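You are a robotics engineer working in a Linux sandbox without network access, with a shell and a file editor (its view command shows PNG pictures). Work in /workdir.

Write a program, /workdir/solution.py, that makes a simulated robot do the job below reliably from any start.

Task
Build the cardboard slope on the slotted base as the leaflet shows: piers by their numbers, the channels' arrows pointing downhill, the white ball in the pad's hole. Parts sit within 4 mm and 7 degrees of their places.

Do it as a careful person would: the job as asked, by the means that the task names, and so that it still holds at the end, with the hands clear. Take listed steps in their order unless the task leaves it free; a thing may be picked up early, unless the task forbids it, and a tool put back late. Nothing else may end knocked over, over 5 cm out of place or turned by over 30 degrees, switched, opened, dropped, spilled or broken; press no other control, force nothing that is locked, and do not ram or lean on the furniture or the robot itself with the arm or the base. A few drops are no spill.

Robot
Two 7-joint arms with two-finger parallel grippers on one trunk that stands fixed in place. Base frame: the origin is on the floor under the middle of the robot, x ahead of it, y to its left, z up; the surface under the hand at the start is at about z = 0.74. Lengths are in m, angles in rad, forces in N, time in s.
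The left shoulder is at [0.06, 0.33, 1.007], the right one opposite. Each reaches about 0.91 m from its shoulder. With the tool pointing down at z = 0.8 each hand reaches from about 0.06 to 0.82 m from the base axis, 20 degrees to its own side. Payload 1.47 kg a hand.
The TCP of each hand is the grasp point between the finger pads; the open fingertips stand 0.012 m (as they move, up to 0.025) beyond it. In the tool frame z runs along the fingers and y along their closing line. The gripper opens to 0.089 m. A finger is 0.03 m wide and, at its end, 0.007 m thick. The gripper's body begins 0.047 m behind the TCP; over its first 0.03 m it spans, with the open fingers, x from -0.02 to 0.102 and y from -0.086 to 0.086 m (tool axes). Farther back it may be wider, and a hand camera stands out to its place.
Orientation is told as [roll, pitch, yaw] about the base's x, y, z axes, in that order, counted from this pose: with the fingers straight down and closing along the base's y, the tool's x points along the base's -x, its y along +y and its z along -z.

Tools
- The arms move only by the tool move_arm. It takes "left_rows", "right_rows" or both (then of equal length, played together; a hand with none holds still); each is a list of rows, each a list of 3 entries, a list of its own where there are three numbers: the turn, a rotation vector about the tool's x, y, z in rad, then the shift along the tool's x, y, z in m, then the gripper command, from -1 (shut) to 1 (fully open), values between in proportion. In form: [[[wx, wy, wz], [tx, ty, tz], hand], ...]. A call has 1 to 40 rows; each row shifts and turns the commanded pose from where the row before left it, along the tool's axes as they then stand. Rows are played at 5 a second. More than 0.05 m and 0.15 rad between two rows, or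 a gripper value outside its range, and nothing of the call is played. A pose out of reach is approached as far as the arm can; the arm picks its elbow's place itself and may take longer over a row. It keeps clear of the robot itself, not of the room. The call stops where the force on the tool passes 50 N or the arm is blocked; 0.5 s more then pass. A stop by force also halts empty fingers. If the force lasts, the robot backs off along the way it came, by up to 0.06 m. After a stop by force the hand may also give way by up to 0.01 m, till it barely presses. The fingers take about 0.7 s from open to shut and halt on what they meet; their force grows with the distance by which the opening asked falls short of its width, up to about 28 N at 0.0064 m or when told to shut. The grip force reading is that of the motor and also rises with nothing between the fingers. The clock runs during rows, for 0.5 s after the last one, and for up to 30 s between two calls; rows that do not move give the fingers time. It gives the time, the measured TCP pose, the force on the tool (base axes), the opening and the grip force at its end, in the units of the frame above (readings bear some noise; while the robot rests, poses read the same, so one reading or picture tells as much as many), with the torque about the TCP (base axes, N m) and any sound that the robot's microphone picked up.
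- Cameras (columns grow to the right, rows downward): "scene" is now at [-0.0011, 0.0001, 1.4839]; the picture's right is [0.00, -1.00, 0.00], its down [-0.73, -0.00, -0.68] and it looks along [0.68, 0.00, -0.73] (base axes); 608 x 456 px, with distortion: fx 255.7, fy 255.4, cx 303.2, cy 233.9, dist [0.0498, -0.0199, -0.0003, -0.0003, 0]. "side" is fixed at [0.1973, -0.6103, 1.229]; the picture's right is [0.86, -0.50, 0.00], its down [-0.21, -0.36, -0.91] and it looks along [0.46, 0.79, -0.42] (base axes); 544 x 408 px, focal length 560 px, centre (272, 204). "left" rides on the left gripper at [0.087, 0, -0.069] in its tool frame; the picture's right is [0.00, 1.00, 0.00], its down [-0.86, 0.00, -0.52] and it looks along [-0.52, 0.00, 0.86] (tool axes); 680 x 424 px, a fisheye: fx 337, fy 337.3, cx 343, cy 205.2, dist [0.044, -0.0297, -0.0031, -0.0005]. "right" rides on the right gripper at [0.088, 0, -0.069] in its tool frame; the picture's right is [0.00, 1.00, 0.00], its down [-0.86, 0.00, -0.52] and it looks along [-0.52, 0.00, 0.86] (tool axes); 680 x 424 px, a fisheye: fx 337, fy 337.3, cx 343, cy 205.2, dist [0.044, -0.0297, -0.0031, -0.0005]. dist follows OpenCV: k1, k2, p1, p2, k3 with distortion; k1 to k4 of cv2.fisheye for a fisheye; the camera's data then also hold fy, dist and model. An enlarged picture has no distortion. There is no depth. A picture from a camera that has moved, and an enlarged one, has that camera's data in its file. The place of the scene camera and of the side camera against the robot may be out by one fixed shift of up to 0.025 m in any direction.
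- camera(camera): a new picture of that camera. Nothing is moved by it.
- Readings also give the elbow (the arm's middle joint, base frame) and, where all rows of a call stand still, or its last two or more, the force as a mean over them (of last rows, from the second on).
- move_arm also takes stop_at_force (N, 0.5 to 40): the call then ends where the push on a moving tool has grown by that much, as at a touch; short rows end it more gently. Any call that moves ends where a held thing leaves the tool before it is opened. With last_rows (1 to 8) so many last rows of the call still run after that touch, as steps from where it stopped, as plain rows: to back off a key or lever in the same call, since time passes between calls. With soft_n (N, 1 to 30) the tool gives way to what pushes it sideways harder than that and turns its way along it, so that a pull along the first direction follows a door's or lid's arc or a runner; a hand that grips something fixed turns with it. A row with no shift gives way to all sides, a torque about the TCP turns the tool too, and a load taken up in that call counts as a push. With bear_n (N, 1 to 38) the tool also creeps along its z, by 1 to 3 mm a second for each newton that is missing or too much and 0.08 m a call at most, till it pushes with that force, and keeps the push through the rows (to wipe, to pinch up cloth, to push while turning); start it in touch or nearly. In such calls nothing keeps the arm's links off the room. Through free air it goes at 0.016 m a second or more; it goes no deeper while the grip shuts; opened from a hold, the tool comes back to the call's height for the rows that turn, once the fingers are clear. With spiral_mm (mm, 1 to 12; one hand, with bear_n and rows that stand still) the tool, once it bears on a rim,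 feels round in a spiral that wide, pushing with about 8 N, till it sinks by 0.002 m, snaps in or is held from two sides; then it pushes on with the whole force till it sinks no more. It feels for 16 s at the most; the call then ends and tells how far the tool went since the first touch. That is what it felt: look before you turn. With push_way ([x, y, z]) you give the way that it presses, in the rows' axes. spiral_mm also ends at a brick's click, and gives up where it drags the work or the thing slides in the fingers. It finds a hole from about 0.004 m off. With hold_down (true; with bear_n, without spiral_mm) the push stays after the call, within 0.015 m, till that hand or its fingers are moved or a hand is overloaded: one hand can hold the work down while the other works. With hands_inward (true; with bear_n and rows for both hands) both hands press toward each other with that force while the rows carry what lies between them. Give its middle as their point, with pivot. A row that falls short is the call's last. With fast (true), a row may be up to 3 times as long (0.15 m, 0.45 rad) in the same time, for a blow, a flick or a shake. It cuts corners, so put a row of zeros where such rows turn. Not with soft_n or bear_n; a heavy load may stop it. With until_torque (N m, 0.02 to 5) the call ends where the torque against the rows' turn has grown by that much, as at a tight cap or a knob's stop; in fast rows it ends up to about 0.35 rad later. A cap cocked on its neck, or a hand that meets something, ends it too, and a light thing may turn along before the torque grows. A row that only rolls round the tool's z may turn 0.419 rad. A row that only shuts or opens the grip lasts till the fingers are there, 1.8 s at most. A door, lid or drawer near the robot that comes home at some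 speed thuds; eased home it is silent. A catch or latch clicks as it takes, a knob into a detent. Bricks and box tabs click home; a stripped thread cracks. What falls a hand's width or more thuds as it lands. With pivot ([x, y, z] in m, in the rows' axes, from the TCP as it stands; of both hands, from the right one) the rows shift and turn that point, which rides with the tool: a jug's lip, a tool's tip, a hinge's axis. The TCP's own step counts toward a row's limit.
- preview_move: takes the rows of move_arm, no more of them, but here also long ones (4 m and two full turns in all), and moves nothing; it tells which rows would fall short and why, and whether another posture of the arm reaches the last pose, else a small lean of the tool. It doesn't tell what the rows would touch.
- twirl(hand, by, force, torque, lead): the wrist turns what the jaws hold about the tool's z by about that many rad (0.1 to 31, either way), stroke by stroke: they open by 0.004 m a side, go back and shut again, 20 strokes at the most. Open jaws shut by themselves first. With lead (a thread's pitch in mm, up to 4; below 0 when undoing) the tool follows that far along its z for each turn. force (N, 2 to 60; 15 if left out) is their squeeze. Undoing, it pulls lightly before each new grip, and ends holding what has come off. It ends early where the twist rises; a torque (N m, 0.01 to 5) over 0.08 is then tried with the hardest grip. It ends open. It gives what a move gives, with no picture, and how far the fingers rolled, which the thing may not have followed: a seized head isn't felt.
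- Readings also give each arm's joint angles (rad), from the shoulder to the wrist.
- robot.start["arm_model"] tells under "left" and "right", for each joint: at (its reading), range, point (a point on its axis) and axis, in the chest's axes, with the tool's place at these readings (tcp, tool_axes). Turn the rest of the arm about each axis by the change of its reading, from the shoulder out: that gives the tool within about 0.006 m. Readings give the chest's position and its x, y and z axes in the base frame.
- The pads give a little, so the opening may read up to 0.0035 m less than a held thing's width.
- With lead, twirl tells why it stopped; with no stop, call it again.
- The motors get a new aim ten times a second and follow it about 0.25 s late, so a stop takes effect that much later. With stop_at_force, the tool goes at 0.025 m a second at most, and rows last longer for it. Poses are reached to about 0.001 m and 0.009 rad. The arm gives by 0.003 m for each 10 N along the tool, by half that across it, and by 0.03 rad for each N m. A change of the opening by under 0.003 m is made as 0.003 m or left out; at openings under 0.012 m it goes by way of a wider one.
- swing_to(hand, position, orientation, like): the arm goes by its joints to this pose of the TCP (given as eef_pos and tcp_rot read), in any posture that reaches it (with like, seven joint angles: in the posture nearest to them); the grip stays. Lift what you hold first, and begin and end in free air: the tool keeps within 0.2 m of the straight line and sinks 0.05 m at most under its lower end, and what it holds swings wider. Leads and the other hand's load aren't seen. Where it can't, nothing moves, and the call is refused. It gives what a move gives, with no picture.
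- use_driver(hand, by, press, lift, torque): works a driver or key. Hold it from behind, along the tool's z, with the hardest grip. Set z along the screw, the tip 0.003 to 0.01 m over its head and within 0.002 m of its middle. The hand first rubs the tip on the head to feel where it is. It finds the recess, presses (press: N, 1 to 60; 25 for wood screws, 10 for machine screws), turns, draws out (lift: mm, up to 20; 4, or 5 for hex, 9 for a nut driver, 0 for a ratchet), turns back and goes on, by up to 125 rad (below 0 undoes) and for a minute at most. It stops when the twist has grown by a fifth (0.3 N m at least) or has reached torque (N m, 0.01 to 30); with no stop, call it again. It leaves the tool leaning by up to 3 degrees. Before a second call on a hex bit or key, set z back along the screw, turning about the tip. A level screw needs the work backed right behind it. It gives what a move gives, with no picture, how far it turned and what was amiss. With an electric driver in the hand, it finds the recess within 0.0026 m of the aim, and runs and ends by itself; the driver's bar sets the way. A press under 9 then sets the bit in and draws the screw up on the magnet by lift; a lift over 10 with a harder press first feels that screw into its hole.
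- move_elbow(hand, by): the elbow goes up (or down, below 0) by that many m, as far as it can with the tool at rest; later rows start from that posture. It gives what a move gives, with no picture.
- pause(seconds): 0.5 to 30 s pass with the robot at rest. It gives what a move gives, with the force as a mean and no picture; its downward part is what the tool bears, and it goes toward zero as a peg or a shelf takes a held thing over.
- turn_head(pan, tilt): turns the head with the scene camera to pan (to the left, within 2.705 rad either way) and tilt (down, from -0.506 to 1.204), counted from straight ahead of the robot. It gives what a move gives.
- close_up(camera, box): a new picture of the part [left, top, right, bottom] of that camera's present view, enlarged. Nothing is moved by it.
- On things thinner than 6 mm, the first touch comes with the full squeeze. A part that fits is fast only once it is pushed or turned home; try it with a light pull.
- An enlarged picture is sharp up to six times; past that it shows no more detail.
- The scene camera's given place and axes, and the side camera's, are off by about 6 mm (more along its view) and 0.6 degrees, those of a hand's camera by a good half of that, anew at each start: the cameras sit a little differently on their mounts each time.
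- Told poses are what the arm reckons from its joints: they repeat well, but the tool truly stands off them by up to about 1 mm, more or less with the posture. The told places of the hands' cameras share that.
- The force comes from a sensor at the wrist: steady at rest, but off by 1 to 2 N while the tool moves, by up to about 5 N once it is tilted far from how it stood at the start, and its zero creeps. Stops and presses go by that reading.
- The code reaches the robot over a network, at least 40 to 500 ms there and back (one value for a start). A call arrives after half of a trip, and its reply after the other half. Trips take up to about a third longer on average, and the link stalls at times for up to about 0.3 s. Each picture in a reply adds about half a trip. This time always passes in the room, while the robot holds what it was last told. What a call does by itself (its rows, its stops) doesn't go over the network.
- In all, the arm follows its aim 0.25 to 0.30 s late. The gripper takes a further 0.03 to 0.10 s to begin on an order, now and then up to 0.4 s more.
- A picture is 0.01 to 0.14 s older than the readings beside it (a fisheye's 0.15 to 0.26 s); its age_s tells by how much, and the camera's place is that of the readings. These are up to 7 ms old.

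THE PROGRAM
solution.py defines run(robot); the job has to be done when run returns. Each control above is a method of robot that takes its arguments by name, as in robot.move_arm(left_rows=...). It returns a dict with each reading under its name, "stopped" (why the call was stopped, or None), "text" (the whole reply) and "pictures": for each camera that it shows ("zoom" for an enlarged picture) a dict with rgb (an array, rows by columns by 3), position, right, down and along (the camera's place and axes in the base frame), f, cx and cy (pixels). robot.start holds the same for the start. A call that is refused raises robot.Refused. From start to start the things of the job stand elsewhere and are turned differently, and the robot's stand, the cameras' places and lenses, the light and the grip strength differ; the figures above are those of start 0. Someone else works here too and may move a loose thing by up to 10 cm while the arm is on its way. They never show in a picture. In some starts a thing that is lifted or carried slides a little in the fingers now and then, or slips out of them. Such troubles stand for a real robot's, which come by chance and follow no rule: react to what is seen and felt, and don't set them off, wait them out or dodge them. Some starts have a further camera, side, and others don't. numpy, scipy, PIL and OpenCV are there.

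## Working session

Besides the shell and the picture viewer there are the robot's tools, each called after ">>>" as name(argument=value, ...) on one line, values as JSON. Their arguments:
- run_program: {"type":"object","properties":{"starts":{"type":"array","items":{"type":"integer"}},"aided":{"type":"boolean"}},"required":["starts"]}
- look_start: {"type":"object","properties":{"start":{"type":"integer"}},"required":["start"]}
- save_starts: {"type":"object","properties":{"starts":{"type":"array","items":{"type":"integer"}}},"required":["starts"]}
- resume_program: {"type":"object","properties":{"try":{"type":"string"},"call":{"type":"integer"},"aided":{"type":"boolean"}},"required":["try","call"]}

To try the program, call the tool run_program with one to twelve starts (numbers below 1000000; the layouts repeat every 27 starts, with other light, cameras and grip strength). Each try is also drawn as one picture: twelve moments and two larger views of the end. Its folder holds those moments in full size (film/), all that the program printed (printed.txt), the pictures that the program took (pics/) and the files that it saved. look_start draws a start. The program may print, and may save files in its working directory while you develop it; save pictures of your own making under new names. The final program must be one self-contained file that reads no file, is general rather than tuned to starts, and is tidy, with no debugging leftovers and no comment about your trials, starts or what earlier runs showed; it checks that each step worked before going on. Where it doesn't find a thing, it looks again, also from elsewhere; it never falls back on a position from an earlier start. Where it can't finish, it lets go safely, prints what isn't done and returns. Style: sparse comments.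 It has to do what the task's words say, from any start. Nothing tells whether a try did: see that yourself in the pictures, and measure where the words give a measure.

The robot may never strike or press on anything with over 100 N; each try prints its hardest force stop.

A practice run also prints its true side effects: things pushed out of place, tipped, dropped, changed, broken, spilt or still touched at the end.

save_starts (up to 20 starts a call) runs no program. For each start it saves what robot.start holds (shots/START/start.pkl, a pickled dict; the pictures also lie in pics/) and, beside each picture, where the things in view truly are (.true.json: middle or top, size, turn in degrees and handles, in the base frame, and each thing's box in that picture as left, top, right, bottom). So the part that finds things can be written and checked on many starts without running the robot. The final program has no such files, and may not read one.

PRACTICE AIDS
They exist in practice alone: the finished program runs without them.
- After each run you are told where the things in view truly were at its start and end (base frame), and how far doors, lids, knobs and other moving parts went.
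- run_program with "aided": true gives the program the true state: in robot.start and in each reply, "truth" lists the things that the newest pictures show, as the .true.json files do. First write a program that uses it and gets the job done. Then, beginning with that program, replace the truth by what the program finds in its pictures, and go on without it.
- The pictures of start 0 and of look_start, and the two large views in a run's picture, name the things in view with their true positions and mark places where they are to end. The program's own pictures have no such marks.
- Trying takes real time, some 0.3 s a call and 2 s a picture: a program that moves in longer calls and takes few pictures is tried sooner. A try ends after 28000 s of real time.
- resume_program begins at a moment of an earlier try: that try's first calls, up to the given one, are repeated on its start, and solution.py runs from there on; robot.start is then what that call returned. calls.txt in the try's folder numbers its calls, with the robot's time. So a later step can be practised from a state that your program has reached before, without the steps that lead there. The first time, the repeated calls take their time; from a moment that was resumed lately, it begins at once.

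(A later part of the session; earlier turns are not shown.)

```bash
cd /workdir; wc -l src/*.py; cat src/a_geom.py src/b_shapes.py
```

```text
  109 src/a_geom.py
  204 src/b_shapes.py
  207 src/c_vision.py
  237 src/c_wfind.py
   77 src/d_dbg.py
  200 src/e_arm.py
  153 src/f_plan.py
   97 src/g_scene.py
  364 src/z_main.py
 1648 total
"""Builds the cardboard slope in the leaflet's order: piers, pad, backstop, channels, ball."""
import collections
import contextlib
import functools
import itertools

import cv2
import numpy as np
from scipy.spatial.transform import Rotation

MM = 0.001
DEG = np.pi / 180
TABLE = 0.74
UP = np.array([0.0, 0.0, 1.0])
POINTING_DOWN = np.diag([-1.0, 1.0, -1.0])
HANDS = ("left", "right")


def rot(vector):
    return Rotation.from_rotvec(vector).as_matrix()


def rotvec(matrix):
    return Rotation.from_matrix(matrix).as_rotvec()


def pose(place=(0, 0, 0), axes=None):
    out = np.eye(4)
    out[:3, 3] = place
    if axes is not None:
        out[:3, :3] = axes
    return out


def flat(x, y, yaw=0.0, z=TABLE):
    return pose((x, y, z), rot(UP * yaw))


def inverse(frame):
    return pose(-frame[:3, :3].T @ frame[:3, 3], frame[:3, :3].T)


def carry(frame, points):
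    return np.asarray(points) @ frame[:3, :3].T + frame[:3, 3]


def nudged(frame, step):
    return frame @ pose(step[:3], rot(step[3:]))


def shifted(frame, by):
    return pose(by) @ frame


def difference(a, b):
    """The step, in a's axes, that leads from a to b."""
    between = inverse(a) @ b
    return np.r_[between[:3, 3], rotvec(between[:3, :3])]


def unit(vectors):
    return vectors / (np.linalg.norm(vectors, axis=-1, keepdims=True) + 1e-12)


def yaw_of(frame):
    return np.arctan2(frame[1, 0], frame[0, 0])


def play(shift, turn):
    """Bounds for a step, from mm and degrees."""
    return np.r_[np.broadcast_to(shift, 3) * MM, np.broadcast_to(turn, 3) * DEG]


def signed(*values):
    return [sign * value for value in values for sign in (1, -1)[:1 + bool(value)]]


def box(x, y, z):
    """A box from three ranges in mm; a single number stands for a range about zero."""
    return np.array([(-r, r) if np.isscalar(r) else sorted(r) for r in (x, y, z)], float).T * MM


def box_distance(points, boxes):
    beyond = np.maximum(boxes[:, 0] - points[..., None, :], points[..., None, :] - boxes[:, 1])
    return (np.linalg.norm(np.maximum(beyond, 0), axis=-1) + np.minimum(beyond.max(-1), 0)).min(-1)


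def lowest(frame, boxes):
    return frame[2, 3] + (boxes * frame[2, :3]).min(1).sum(1).min()


def first_hit(origin, points, boxes):
    """Where the rays from origin through the points enter the boxes: 1 is at the point."""
    ways = (points - origin)[:, None, :] + 1e-12
    low, high = (boxes[:, 0] - origin) / ways, (boxes[:, 1] - origin) / ways
    enter, leave = np.minimum(low, high).max(-1), np.maximum(low, high).min(-1)
    return np.where((enter < leave) & (enter > 0), enter, np.inf).min(-1)


def surface_points(boxes, spacing):
    points = []
    for low, high in boxes:
        ticks = [np.linspace(a, b, int(np.ceil((b - a) / spacing)) + 1) for a, b in zip(low, high)]
        grid = np.stack(np.meshgrid(*ticks), -1).reshape(-1, 3)
        points.append(grid[(np.isclose(grid, low) | np.isclose(grid, high)).any(1)])
    points = np.concatenate(points)
    return points[box_distance(points, boxes) > -0.5 * MM]


LIGHT, RED, YELLOW, BEVEL, EITHER = range(5)


def stroke(a, b, darker, facing=UP, tone=LIGHT, spacing=3.0):
    """Samples of an edge from a to b (mm), as rows of place, tangent, darker side, tone, face normal."""
    a, b = np.array(a, float), np.array(b, float)
    count = max(1, round(np.linalg.norm(b - a) / spacing) - 1)
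    along = (np.arange(count) + 1.0) / (count + 1)
    return [np.r_[(a + t * (b - a)) * MM, unit(b - a), darker, tone, facing] for t in along]


def polygon(corners, z, spacing=3.0):
    """The edges of a level figure that is dark inside if its corners run clockwise."""
    corners = np.c_[np.reshape(corners, (-1, 2)), np.full(np.size(corners) // 2, z)]
    return [row for a, b in zip(corners, np.roll(corners, -1, 0))
            for row in stroke(a, b, np.cross(unit(b - a), UP), spacing=spacing)]


def ring(inner, outer, z):
    angles = np.arange(24) * 15 * DEG
    circle = np.c_[np.cos(angles), np.sin(angles)] / np.cos(7.5 * DEG)
    return polygon(circle * inner, z) + polygon(circle[::-1] * outer, z)


class Shape:
    """A part as boxes, with the edges that a camera can find on it."""

    def __init__(self, boxes, tone=None, marks=(), radius=None, folds=1):
        self.boxes = np.array(boxes)
        self.turns = np.array([pose(axes=rot(UP * 2 * np.pi * k / folds)) for k in range(folds)])
        self.tone, self.radius = tone, radius
        self.marks = np.array(marks).reshape(-1, 13)
        self.rim = self._rim() if tone is not None else np.zeros((0, 12))
        self.low, self.high = self.boxes[:, 0].min(0), self.boxes[:, 1].max(0)
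        self.middle = (self.low + self.high) / 2
        self.corners = np.array([list(itertools.product(*b.T)) for b in self.boxes])
        self.points = surface_points(self.boxes, 8 * MM if len(self.boxes) > 20 else 4 * MM)
        self.enough = 20 if radius else max(25, 0.3 * len(self.edges(UP)))

    def _rim(self):
        rows, eye = [], np.eye(3)
        for corners, axis in itertools.product(self.boxes, range(3)):
            i, j = (axis + 1) % 3, (axis + 2) % 3
            length = corners[1, axis] - corners[0, axis]
            count = max(2, int(length / (2.5 * MM)))
            for a, b, k in itertools.product((0, 1), (0, 1), range(count)):
                point = np.zeros(3)
                point[[i, j]] = corners[a, i], corners[b, j]
                point[axis] = corners[0, axis] + length * (k + 1) / (count + 1)
                rows.append(np.r_[point, eye[axis], eye[i] * (2 * a - 1), eye[j] * (2 * b - 1)])
        rows = np.array(rows)
        for a, b in ((1, 1), (1, -1), (-1, 1)):
            beside = rows[:, :3] + 0.1 * MM * (a * rows[:, 6:9] + b * rows[:, 9:12])
            rows = rows[box_distance(beside, self.boxes) > 0]
        return rows

    def edges(self, eye):
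        """Edge samples seen from eye (own axes): place, tangent, the side where the tone falls, tone."""
        if self.radius:
            sight = unit(eye)
            first = unit(np.cross(sight, (0.3, 0.5, 0.8)))
            angles = np.arange(48)[:, None] * 7.5 * DEG
            out = np.cos(angles) * first + np.sin(angles) * np.cross(sight, first)
            sine = self.radius / np.linalg.norm(eye)
            points = self.radius * (out * np.sqrt(1 - sine ** 2) + sight * sine)
            return np.c_[points, np.cross(sight, out), out, np.full(48, EITHER)][out[:, 2] > -0.06]
        marks = self.marks[(unit(eye - self.marks[:, :3]) * self.marks[:, 10:]).sum(1) > 0.2, :10]
        sight = eye - self.rim[:, :3]
        rim = self.rim[((sight * self.rim[:, 6:9]).sum(1) > 0) != ((sight * self.rim[:, 9:12]).sum(1) > 0)]
        outline = np.c_[rim[:, :6], rim[:, 6:9] + rim[:, 9:12], np.full(len(rim), self.tone or 0)]
        outside = outline[:, :3] + 1.5 * MM * across(outline, eye)
        rows = np.r_[marks, outline[np.isinf(first_hit(eye, outside, self.boxes))]]
        return rows[first_hit(eye, rows[:, :3], self.boxes) > 0.997]


def across(rows, eye):
    """For each edge sample, the way to its darker side, square to the line of sight."""
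    ways = unit(np.cross(rows[:, 3:6], rows[:, :3] - eye))
    return ways * np.sign((ways * rows[:, 6:9]).sum(1))[:, None]


# Measures of the kit in mm. The base's x runs downhill, a channel's along its arrows.
DECK, SLOT_FLOOR, NOTCH, BALL_RADIUS = 18.0, 6.0, 10.0, 9.5
SLOTS = {"pier 1": -170.0, "pier 2": -60.0, "pier 3": -10.0, "pier 4": 100.0, "backstop": 185.3}
HEIGHTS = {"pier 1": 104.0, "pier 2": 88.0, "pier 3": 61.0, "pier 4": 45.0, "backstop": 60.0}
HOLDER_SLOTS = [pose((x * MM, 0, SLOT_FLOOR * MM)) for x in (-80, -40, 0, 40, 80)]
PIERS_UNDER = {"upper channel": ("pier 1", "pier 2"), "lower channel": ("pier 3", "pier 4")}
PAD_AT = 148.0
DIGITS = (
    (-162.3, -23.4, -162.3, -21, -158.2, -21, -158.2, -9.5, -162.2, -11.7, -162.3, -9.3, -158.2, -6.6,
     -154.9, -6.6, -154.9, -20.9, -151.1, -21, -151.1, -23.4),
    (-52.3, -23.4, -52.3, -21.2, -51.5, -19.4, -45.6, -13.7, -44.3, -11.5, -44.7, -9.6, -46.3, -8.8, -48.2, -9.3,
     -49.3, -11.2, -52, -11.1, -51.6, -8.7, -48.8, -6.6, -45.5, -6.4, -43.2, -7, -41.1, -9.8, -41.4, -13,
     -48.6, -20.7, -40.9, -20.7, -40.9, -23.3),
    (2.5, -23.5, -0.8, -22, -2.3, -19, 0.7, -18.6, 2.9, -21, 5.8, -20.4, 6.4, -17.6, 4.8, -16.2, 2, -16, 2, -13.8,
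     5.1, -13, 5.9, -10.4, 3.8, -8.7, 0.9, -11, -1.9, -10.8, 0, -7, 5.1, -6.3, 9, -8.8, 8.8, -12.7, 5.9, -14.8,
     9.1, -16.5, 9.6, -19.5, 7.6, -22.8),
    (87.7, -23.4, 87.6, -19.9, 80, -19.9, 80, -17.5, 87, -6.6, 90.7, -6.6, 90.7, -17.4, 93.1, -17.5, 93.1, -19.8,
     90.7, -19.9, 90.7, -23.4))
ARROW = np.array([(-25, -1.2), (-25, 1.2), (18, 1.2), (10, 6), (11, 8), (25.5, 1), (25.5, -1), (11, -8), (10, -6),
                  (18, -1.2)])
BARBS = np.array([(x + 11.5 + t * 6, side * (6.5 - t * 3), 9) for x in (-38, 38) for side in (-1, 1)
                  for t in (0, 0.5, 1)]) * MM


def base_shape():
    boxes = [box(200, 36, (0, DECK)), box(226, 13, (0, 8))]
    marks = polygon((-200, -36.1, 200, -36.1, 200, 36.1, -200, 36.1), DECK, 6.0)
    for side in (-1, 1):
        boxes += [box((PAD_AT + 26 * side, PAD_AT + 29.2 * side), 29.2, (DECK, DECK + 5)),
                  box((PAD_AT - 26, PAD_AT + 26), (26 * side, 29.2 * side), (DECK, DECK + 5))]
        for x in SLOTS.values():
            marks += stroke((x + 3.8 * side, -27, DECK), (x + 3.8 * side, 27, DECK), (-side, 0, 0), tone=BEVEL)
            marks += stroke((x - 3, 26.75 * side, DECK), (x + 3, 26.75 * side, DECK), (0, -side, 0), spacing=2.0)
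    return Shape(boxes, marks=marks + [row for digit in DIGITS for row in polygon(digit, DECK, 2.0)])


def card_shape(height, notch):
    ears = [box(3, (side * 17, side * 26), (height - notch, height)) for side in (-1, 1) if notch]
    return Shape([box(3, 26, (0, height - notch))] + ears, RED, folds=2)


def leaflet_shape():
    """A tent of two boards, as a stack of steps; its front foot lies along x and it rises toward y."""
    facing = unit(np.array([0, -265, 96.5]))
    steps = [box(210, (96.5 * z / 265, 193 - 96.5 * z / 265), (z - 6, z + 6)) for z in range(5, 265, 10)]
    marks = stroke((-210, 0, 0.5), (210, 0, 0.5), (0, -1, 0), facing, spacing=8.0)
    for side in (-1, 1):
        marks += stroke((210 * side, 0, 0), (210 * side, 29, 80), (side, 0, 0), facing, spacing=8.0)
    return Shape(steps, marks=marks)


BASE, LEAFLET = base_shape(), leaflet_shape()
HOLDER = Shape([box(100, 36, (0, DECK))], YELLOW, folds=2)
CARDS = {name: card_shape(height, NOTCH * (name != "backstop")) for name, height in HEIGHTS.items()}
CHANNEL = Shape([box(85, 15, (6, 9)), box(85, (12, 15), (9, 19)), box(85, (-15, -12), (9, 19)),
                 box((60.5, 69.5), 13, (0, 6)), box((-69.5, -60.5), 13, (0, 6))],
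                RED, polygon(ARROW - (38, 0), 9) + polygon(ARROW + (38, 0), 9))
PAD = Shape([box(25, 25, (0, 16))], RED, ring(10.8, 12.5, 16) + ring(18.9, 20.5, 16), folds=4)
BALL = Shape([box(7.5, 7.5, 7.5)], radius=BALL_RADIUS * MM)


def fingertip(opening):
    """How far the fingertips stand beyond the TCP."""
    return np.interp(opening, [0, 0.015, 0.03, 0.05, 0.07, 0.089], [24.6, 25.1, 24.7, 22.6, 18.7, 12.3]) * MM


def gripper_boxes(opening):
    tip, half = fingertip(opening) / MM, opening / 2 / MM
    knuckle = np.interp(opening, [0, 0.022, 0.045, 0.089], [52, 60, 69, 86])
    boxes = []
    for side in (-1, 1):
        boxes += [box(13, (side * half, side * (half + 7)), (tip - 42, tip)),
                  box(16, (side * half, side * (half + 7)), (tip - 42, tip - 3)),
                  box(10, (side * half, side * (half + 14)), (tip - 42, tip - 9)),
                  box(15, (side * max(half - 8, 0), side * (half + 17)), (-47, tip - 42)),
                  box(8, (side * half, side * (half + 32)), (-47, tip - 52)),
                  box(8, (side * half, side * knuckle), (-85, tip - 60))]
    return np.array(boxes + [box((-22, 33), 54, (-110, -46)), box((-55, -22), 16, (-120, -72)),
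                             box(46, 46, (-260, -110)), box((72, 105), 14, (-90, -56))])


class Thing:
    """A shape at a pose, on its own or riding on a carrier. If it isn't known, the pose is where it was last."""

    def __init__(self, name, shape, own, carrier=None):
        self.name, self.shape, self.own, self.carrier = name, shape, own, carrier
        self.fit, self.known = 0.0, False

    @property
    def frame(self):
        return self.own if self.carrier is None else self.carrier.frame @ self.own

    @frame.setter
    def frame(self, frame):
        self.own = frame if self.carrier is None else inverse(self.carrier.frame) @ frame

    @property
    def middle(self):
        return carry(self.frame, self.shape.middle)

    def at(self, own, carrier=None):
        return Thing(self.name, self.shape, own, carrier)

    def put(self, spot, known=True):
        self.own, self.carrier, self.known = spot.own, spot.carrier, known

    def offset(self, spot):
        """The step from the spot's middle to the thing's, by the nearest of the poses that look the same."""
        middle = pose(self.shape.middle)
        steps = [difference(spot.frame @ middle, self.frame @ turn @ middle) for turn in self.shape.turns]
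        return min(steps, key=lambda step: np.linalg.norm(step[3:])) * np.repeat((1, self.shape is not BALL), 3)

    def is_at(self, spot, shift=3, turn=4):
        return bool(np.all(np.abs(self.offset(spot)) < play(shift, turn)))

    def distance(self, points):
        return box_distance(carry(inverse(self.frame), points), self.shape.boxes)

    def hits(self, eye, points):
        back = inverse(self.frame)
        return first_hit(carry(back, eye), carry(back, points), self.shape.boxes)
```

```bash
cd /workdir; cat src/z_main.py
```

```text
CRUISE = TABLE + 0.128
OUTLOOKS = (("right", 0.55, -0.2), ("left", 0.55, 0.2), ("right", 0.6, -0.38), ("right", 0.44, -0.1), ("left", 0.44, 0.15),
            ("right", 0.44, -0.42))


def outlook(arm, x, y):
    """A pose from which the hand's camera has a wide view of the table."""
    return pose((x, y, 1.08), attitude(azimuth(arm.hand, (x, y)) + arm.side * 20 * DEG, (0, -5 * DEG)))


class Builder:
    def __init__(self, robot):
        self.rig = Rig(robot)
        self.left, self.right = self.rig.arms
        self.scene = Scene()
        self.bases = {}

    def arm(self, hand):
        return self.left if hand == "left" else self.right

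    def partner(self, arm):
        return self.left if arm is self.right else self.right

    # Getting about

    def raised(self, arm, frame):
        low = min(lowest(frame @ own, boxes) for own, boxes in arm.load())
        return within_reach(arm.hand, shifted(frame, UP * max(CRUISE - low, 0)))

    def travel(self, arm, goal):
        """Goes up, over and down to the goal, by a way that is clear of what stands on the table."""
        obstacles, load = self.scene.obstacles(arm.part), arm.load()

        def clearance(frames):
            return min(obstacles.gaps(frame @ own, boxes, 0.02).min() for frame in frames for own, boxes in load)

        up, over = self.raised(arm, arm.aim), self.raised(arm, goal)
        needed = min(0.015, clearance([up, over]) - 2 * MM)
        for pulls in sorted(itertools.product((0, 0.05, 0.12), repeat=2), key=sum):
            way = [up] + [shifted(frame, (-pull, 0, 0)) for frame, pull in zip((up, over), pulls)] + [over, goal]
            if clearance(path(arm.hand, way[1], way[2], 0.02, 0.15)) >= needed:
                break
        arm.go(*(frame for before, frame in zip([arm.aim] + way, way) if not np.allclose(before, frame, atol=1e-4)))

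    def park(self, arm, *places):
        """Puts an idle hand on its own side of these places, with its camera turned to them."""
        wanted = max(arm.side * place[1] for place in places) + 0.38
        y = np.clip(wanted, 0.1, 0.34 if arm is self.left else 0.56)
        x = np.clip(0.55 - (wanted - y), 0.44, 0.55)
        goal = pose((x, arm.side * y, 1.05), attitude(-arm.side * 90 * DEG, (-arm.side * 15 * DEG, 0)))
        if np.abs(difference(arm.aim, goal)).max() > 0.04:
            self.travel(arm, goal)
        joints = arm.reading("joint angles")
        if abs(joints[2]) > 0.7:
            log("NOTE unwind", arm.hand, joints)  #DBG
            arm.swing(goal, joints[6])

    def open_up(self, arm):
        """Takes an empty hand up and opens it, so that its camera has a free view."""
        if arm.opening < WIDEST:
            arm.go(self.raised(arm, arm.aim))
            arm.opening = WIDEST

    # Finding things

    def survey(self):
        scene = self.scene
        for arm in (self.right, self.left):
            arm.step(UP * max(1.1 - arm.aim[2, 3], 0))
        for arm in (self.right, self.left):
            arm.swing(outlook(arm, 0.55, 0.2 * arm.side), -2.8)
        views = {arm: arm.look() for arm in self.rig.arms}
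        for name, arm in (("base", self.left), ("leaflet 1", self.right), ("leaflet 2", self.right), ("holder", self.left)):
            if not self.spot(arm, scene[name], views[arm]):
                self.find(scene[name])
        self.calibrate(self.right, views[self.right])
        self.travel(self.right, outlook(self.right, 0.55, -0.2))
        views[self.right] = self.right.look()
        for name in ("pad", "lower channel", "upper channel", "ball"):
            self.spot(self.right, scene[name], views[self.right])
        self.calibrate(self.left, views[self.left])
        self.read_holder()
        for name in ("pad", "lower channel", "upper channel", "ball"):
            if not scene[name].known:
                self.find(scene[name])
        scene.clutter = clutter_map(views.values(), scene.others())

    def calibrate(self, arm, first):
        """Learns how the camera sits on its mount, from the base as it looks at several turns of the wrist."""
        base = self.scene["base"]
        spot = base.middle * (1, 1, 0) + (0, 0.08 * arm.side, 0.95)
        self.park(self.partner(arm), spot)
        base.frame = flat(*base.frame[:2, 3], yaw_of(base.frame))
        fit([first], [base], {base: ON_TABLE}, spans=(12, 8, 5, 3, 2))
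        views = [first]
        for yaw in (90, 180, 270):
            self.travel(arm, within_reach(arm.hand, pose(spot, attitude(arm.side * yaw * DEG))))
            views.append(arm.look())
        free = {base: ON_TABLE, arm.lens: MOUNT_PLAY}
        fit(views, [base], free, spans=(14, 10, 7, 5, 3))
        fit(views, [base], {**free, **dict.fromkeys(views, POSE_PLAY)}, spans=FINE)
        self.bases[arm] = base.frame
        log("calibrated", arm.hand, round(base.fit, 2), fmt(base.frame), "lens", fmd(difference(np.eye(4), arm.lens.frame)))  #DBG

    def read_holder(self):
        """Tells the cards in the holder apart, from above both of its ends."""
        scene, arm, views = self.scene, self.left, []
        holder = scene["holder"]
        for along in (-0.06, 0.06):
            x, y, z = carry(holder.frame, (along, 0, 0.2))
            self.travel(arm, within_reach(arm.hand, pose((x - 0.1, min(y, 0.36), z), attitude(np.pi, (0, -25 * DEG)))))
            views.append(arm.look(holder.middle + UP * 0.04, 0.13))
        holder.frame = flat(*holder.frame[:2, 3], yaw_of(holder.frame))
        fit(views, [holder], {holder: ON_TABLE, views[1]: POSE_PLAY}, scene.others(), (12, 8, 5) + FINE)
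        for card in sort_cards(views, holder):
            scene[card.name].put(card)
        free = {holder: play((3, 3, 0), (0, 0, 2)), views[1]: POSE_PLAY}
        fit(views, [holder] + scene.riders(holder), free, scene.others(), FINE)
        log("holder", round(holder.fit, 2), fmt(holder.frame), versus(holder), [c.name[-1] + " %.2f" % c.fit for c in scene.riders(holder)])  #DBG

    def spot(self, arm, thing, view):
        """Looks for a thing in a wide picture; a part is confirmed by a close look."""
        for found in self.scene.seek(thing, view):
            log("seek", thing.name, round(found.fit, 2), fmt(found.frame))  #DBG
            if thing.name in ORDER:
                close = self.confirm(arm, found)
                if not found.known or thing.shape is BALL and (found.fit < 0.75 or not looks_white(close, found, self.scene.others())):
                    continue
            if thing.shape is HOLDER:
                found.own = max(found.own @ HOLDER.turns, key=lambda frame: frame[:3, 0] @ thing.frame[:3, 0])
            thing.put(found)
            return True
        return False

    def find(self, thing):
        """Searches for a thing from one outlook after another, starting near where it was last."""
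        scene, last, visited = self.scene, thing.middle, []
        log("FIND", thing.name, np.round(last * 1000))  #DBG
        for arm in self.rig.arms:
            self.open_up(arm)
        for hand, x, y in sorted(OUTLOOKS, key=lambda place: np.linalg.norm(last[:2] - (0.12, 0) - place[1:])):
            arm = self.arm(hand)
            self.park(self.partner(arm), (x, y))
            self.travel(arm, outlook(arm, x, y))
            view = arm.look()
            keep_state("outlook", [view], scene.others(), thing)  #DBG
            if self.spot(arm, thing, view):
                return
            for point in [last] + stray_spots(view, scene.others(), last)[:2] if thing.shape.tone == RED else []:
                if all(np.linalg.norm((point - other)[:2]) > 0.06 for other in visited) and len(visited) < 4:
                    visited.append(point)
                    if self.look_round(thing, point):
                        return
        raise Stuck(f"the {thing.name} can't be found")

    def look_round(self, part, point):
        """Searches from three sides for a cardboard part that may lie anyhow near the point."""
        scene, views = self.scene, []
        base, holder = scene["base"], scene["holder"]
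        point = np.r_[point[:2], TABLE + 0.02]
        arm = self.left if point[1] > 0.03 else self.right
        self.park(self.partner(arm), point)
        for yaw in (azimuth(arm.hand, point) + arm.side * 35 * DEG, 90 * DEG * arm.side, 270 * DEG * arm.side):
            place = np.clip(point + 0.06 * attitude(yaw)[:, 0], (0.44, -0.6, 0.97), (0.66, 0.35, 0.97))
            self.travel(arm, within_reach(arm.hand, pose(place, attitude(yaw))))
            views.append(arm.look(point, 0.15))
        base.frame = self.bases.get(arm, base.frame)
        free = {holder: play((8, 8, 1), (0, 0, 5)), **dict.fromkeys(views, POSE_PLAY)}
        fit(views, [base, holder] + scene.riders(base) + scene.riders(holder), free, scene.others())
        keep_state("fallen", views, scene.others(), part, point)  #DBG
        found = search_fallen(views, part, scene.others(), point, [scene.seat(part).frame, part.frame])[0]
        log("  fallen", part.name, round(found.fit, 2), fmt(found.frame), versus(found, True))  #DBG
        if found.fit > 0.35:
            part.put(found)
            scene.rest(part)
        return part.known

    def confirm(self, arm, part, spans=COARSE):
        """Takes a close look at a part that lies loose or in the holder; it is then known better, or not at all."""
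        scene, holder = self.scene, self.scene["holder"]
        before = part.frame  #DBG
        if part.carrier is holder:
            view = arm.look(part.middle, 0.1)
            free = {holder: play((5, 5, 1), (0, 0, 3)), part: play((0.2, 0.4, 0), (0.2, 0.5, 0.3))}
            fit([view], [holder] + scene.riders(holder), free, scene.others(), spans)
            holder.known = holder.fit > 0.5
            log("  holder fit", round(holder.fit, 2), versus(holder))  #DBG
        else:
            view = arm.look(part.middle, 0.03 + np.linalg.norm(part.shape.high - part.shape.middle))
            level = np.abs(part.frame[2, :3]).max() > 0.9995 and lowest(part.frame, part.shape.boxes) < TABLE + 2.5 * MM
            slack = play((5, 5, 0), 0) if part.shape is BALL else table_play(part.frame) if level else play(3, 1)
            refit([view], part, slack, scene.others(), spans)
            part.known = part.fit > (0.5 if part.shape is BALL else 0.7 if level and part.name not in CARDS else 0.25)
        keep_state("confirm", [view], scene.others(), part)  #DBG
        log("  confirm", part.name, round(part.fit, 2), fmd(difference(before, part.frame)), versus(part))  #DBG
        return view

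    def inspect(self, arm, part, goal, span):
        """Fits the base or the holder, and the part that is at or over its goal there, to fresh pictures."""
        scene, carrier = self.scene, goal.carrier
        free = {carrier: play((3, 3, 1), (0, 0, 1))}
        if carrier.shape is BASE:
            carrier.frame, free[carrier] = self.bases[arm], play((1.2, 1.2, 0.5), (0, 0, 0.1))
        before = part.own, carrier.frame  #DBG
        views = [arm.look(goal.middle, 0.1 if part.shape is CHANNEL else 0.08)]
        if part.name in CARDS:
            views.append(self.partner(arm).look(goal.middle, 0.09))
            free[views[1]] = play(2, 0.2)
        keep_state("inspect", views, scene.others(), part)  #DBG
        built = [carrier] + [thing for thing in scene.riders(carrier) if thing is not part]
        fit(views, built, free, scene.others(), (4,) + FINE)
        free[part] = play(3, 0 if part.shape is BALL else 3)
        free.update({scene[name]: play((0.2, 0.3, 0), (0, 0.7, 0)) for name in PIERS_UNDER.get(part.name, ())})
        own = part.own
        fit(views, built + [part], free, scene.others(), (span,) + FINE)
        if part.fit < 0.5 and part is arm.part:
            log("NOTE poor fit in hand", part.name, round(part.fit, 2))  #DBG
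            other = part.at(own, arm)
            fit(views, [other], {other: 3 * free[part]}, scene.others(), (16, 11, 7, 5) + FINE)
            if other.fit > part.fit + 0.1:
                part.own, part.fit = other.own, other.fit
        log("  inspect", part.name, "base %.2f" % carrier.fit, fmd(difference(before[1], carrier.frame)), "part %.2f" % part.fit, fmd(difference(before[0], part.own)), "dev", fmd(part.offset(goal)), versus(part))  #DBG

    # Handling parts

    def aim_at(self, arm, part, spans):
        self.confirm(arm, part, spans)
        if part not in self.scene.others():
            raise Lost(f"the {part.name} isn't where it was")

    def pick(self, arm, part, grip):
        arm.go(self.raised(arm, arm.aim))
        arm.opening = grip.opening
        self.travel(arm, self.raised(arm, part.frame @ grip.tool))
        self.aim_at(arm, part, COARSE)
        closing = (part.frame @ grip.tool)[:3, 1]
        top = carry(part.frame, part.shape.corners)[..., 2].max()
        away = UP - closing * closing[2]
        away *= (top + 0.008 - lowest(part.frame @ grip.tool, gripper_boxes(grip.opening))) / away[2]
        arm.go(shifted(part.frame @ grip.tool, away), shift=0.005, stop_at_force=6)
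        self.aim_at(arm, part, FINE)
        arm.settle(shifted(part.frame @ grip.tool, away), (0, 0, fingertip(grip.opening)))
        stopped = arm.step(away * ((part.frame @ grip.tool)[2, 3] - arm.frame[2, 3]) / away[2], shift=0.003, stop_at_force=5)
        miss = difference(grip.tool, inverse(part.frame) @ arm.frame)
        log("  at grip", fmd(miss), stopped or "")  #DBG
        if np.linalg.norm(miss[:3]) < 5 * MM:
            arm.grip(grip.width - 5 * MM)
        if not arm.grips_something or abs(arm.width - grip.width) > 2.8 * MM:
            part.known = False
            arm.grip(grip.opening)
            raise Setback(f"the fingers missed the {part.name}")
        arm.part = part
        part.put(part.at(inverse(nudged(grip.held, miss * (1, 0, 1, 0, 1, 0))), arm))
        arm.step(UP * 0.018, shift=0.004)
        maybe_drop(self, arm, part)  #DBG

    def insert(self, arm, goal):
        """Lowers the held part into its goal on the base or the holder, lets go and checks that it stays there."""
        part = arm.part
        entry = {CHANNEL: NOTCH, PAD: 5, BALL: 3}.get(part.shape, DECK - SLOT_FLOOR) * MM

        def over(height):
            return shifted(goal.frame @ inverse(part.own), UP * (entry + height))

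        self.travel(arm, over(0.016))
        for _ in range(3):
            self.inspect(arm, part, goal, 7)
            arm.move(over(0.004), shift=0.004, stop_at_force=5)
            self.inspect(arm, part, goal, 3)
            arm.settle(over(0.003), part.own[:3, 3])
            log("  ready", fmd(part.offset(goal)))  #DBG
            arm.step(-UP * (entry + 0.006), shift=0.001, stop_at_force=4)
            log("  down", fmd(part.offset(goal)))  #DBG
            if part.offset(goal)[2] < (3 if part.shape is BALL else 1.5) * MM:
                break
            if part.shape is not BALL:
                arm.step(UP * 0.0015)
                arm.move(arm.aim, bear_n=7, spiral_mm=3, push_way=(-arm.aim[2, :3]).tolist())
                log("  SPIRAL", fmd(part.offset(goal)))  #DBG
            self.inspect(arm, part, goal, 5)
            if part.offset(goal)[2] < 2 * MM:
                break
            arm.step(UP * (entry + 0.012 - part.offset(goal)[2]), shift=0.004)
        else:
            raise Setback(f"the {part.name} won't go in")
        arm.release(goal)
        arm.step(UP * 0.035, shift=0.007)
        self.inspect(arm, part, goal, 4)
        if part.fit < 0.35 or not part.is_at(goal):
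            part.known = False
            raise Lost(f"the {part.name} didn't stay in its place")
        part.put(goal)

    def set_down(self, arm, spot, known=True):
        """Takes the held part over a spot, lowers it till it touches and lets go."""
        try:
            self.travel(arm, shifted(spot.frame @ inverse(arm.part.own), UP * 0.025))
        finally:
            if arm.part:
                arm.step(UP * (TABLE - 0.01 - lowest(arm.part.frame, arm.part.shape.boxes)), shift=0.003, stop_at_force=4)
                arm.release(spot, known)

    def transfer(self, part, failed):
        plan = self.scene.plan(part, failed)
        if plan is None:
            raise Stuck(f"there is no way to grip the {part.name}")
        arm, origin = self.arm(plan.hand), part.at(part.own, part.carrier)
        log("==", part.name, plan.hand, "cost %.1f" % plan.cost, "grip", fmt(plan.grip.tool), "open %.0f" % (plan.grip.opening * 1000), "to", getattr(plan.goal.carrier, "name", "table"), fmt(plan.goal.frame))  #DBG
        self.open_up(self.partner(arm))
        self.park(self.partner(arm), part.middle, plan.goal.middle)
        try:
            self.pick(arm, part, plan.grip)
            if plan.goal.carrier:
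                self.insert(arm, plan.goal)
            else:
                self.set_down(arm, plan.goal)
        except Setback as setback:
            if not isinstance(setback, Lost):
                failed.append((plan.hand, origin.frame @ plan.grip.tool))
            if arm.part:
                self.set_down(arm, origin, known=False)
            raise

    def install(self, part):
        scene, failed, trouble = self.scene, [], None
        for _ in range(10):
            try:
                for thing in (part.carrier, part):
                    if thing and not thing.known:
                        self.find(thing)
                if scene.in_place(part):
                    return
                self.transfer(part, failed)
            except Setback as setback:
                log("SETBACK", part.name, setback)  #DBG
                trouble = setback
        if not scene.in_place(part):
            raise Stuck(trouble)

    def build(self):
        self.survey()
        for name in ORDER:
            if name == "lower channel":
                self.scene.name_channels()
            try:  #DBG
                self.install(self.scene[name])
            except Stuck as reason:  #DBG
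                log("STUCK", name, reason)  #DBG

    def withdraw(self):
        for arm in self.rig.arms:
            with contextlib.suppress(Setback):
                self.open_up(arm)
                self.park(arm, self.scene["base"].middle)


def run(robot):
    builder = Builder(robot)
    try:
        builder.build()
    except (Stuck, Setback) as reason:
        log("STUCK", reason)  #DBG
        print("Not done:", ", ".join(name for name in ORDER if not builder.scene.in_place(builder.scene[name])), "-", reason)
    builder.withdraw()
```

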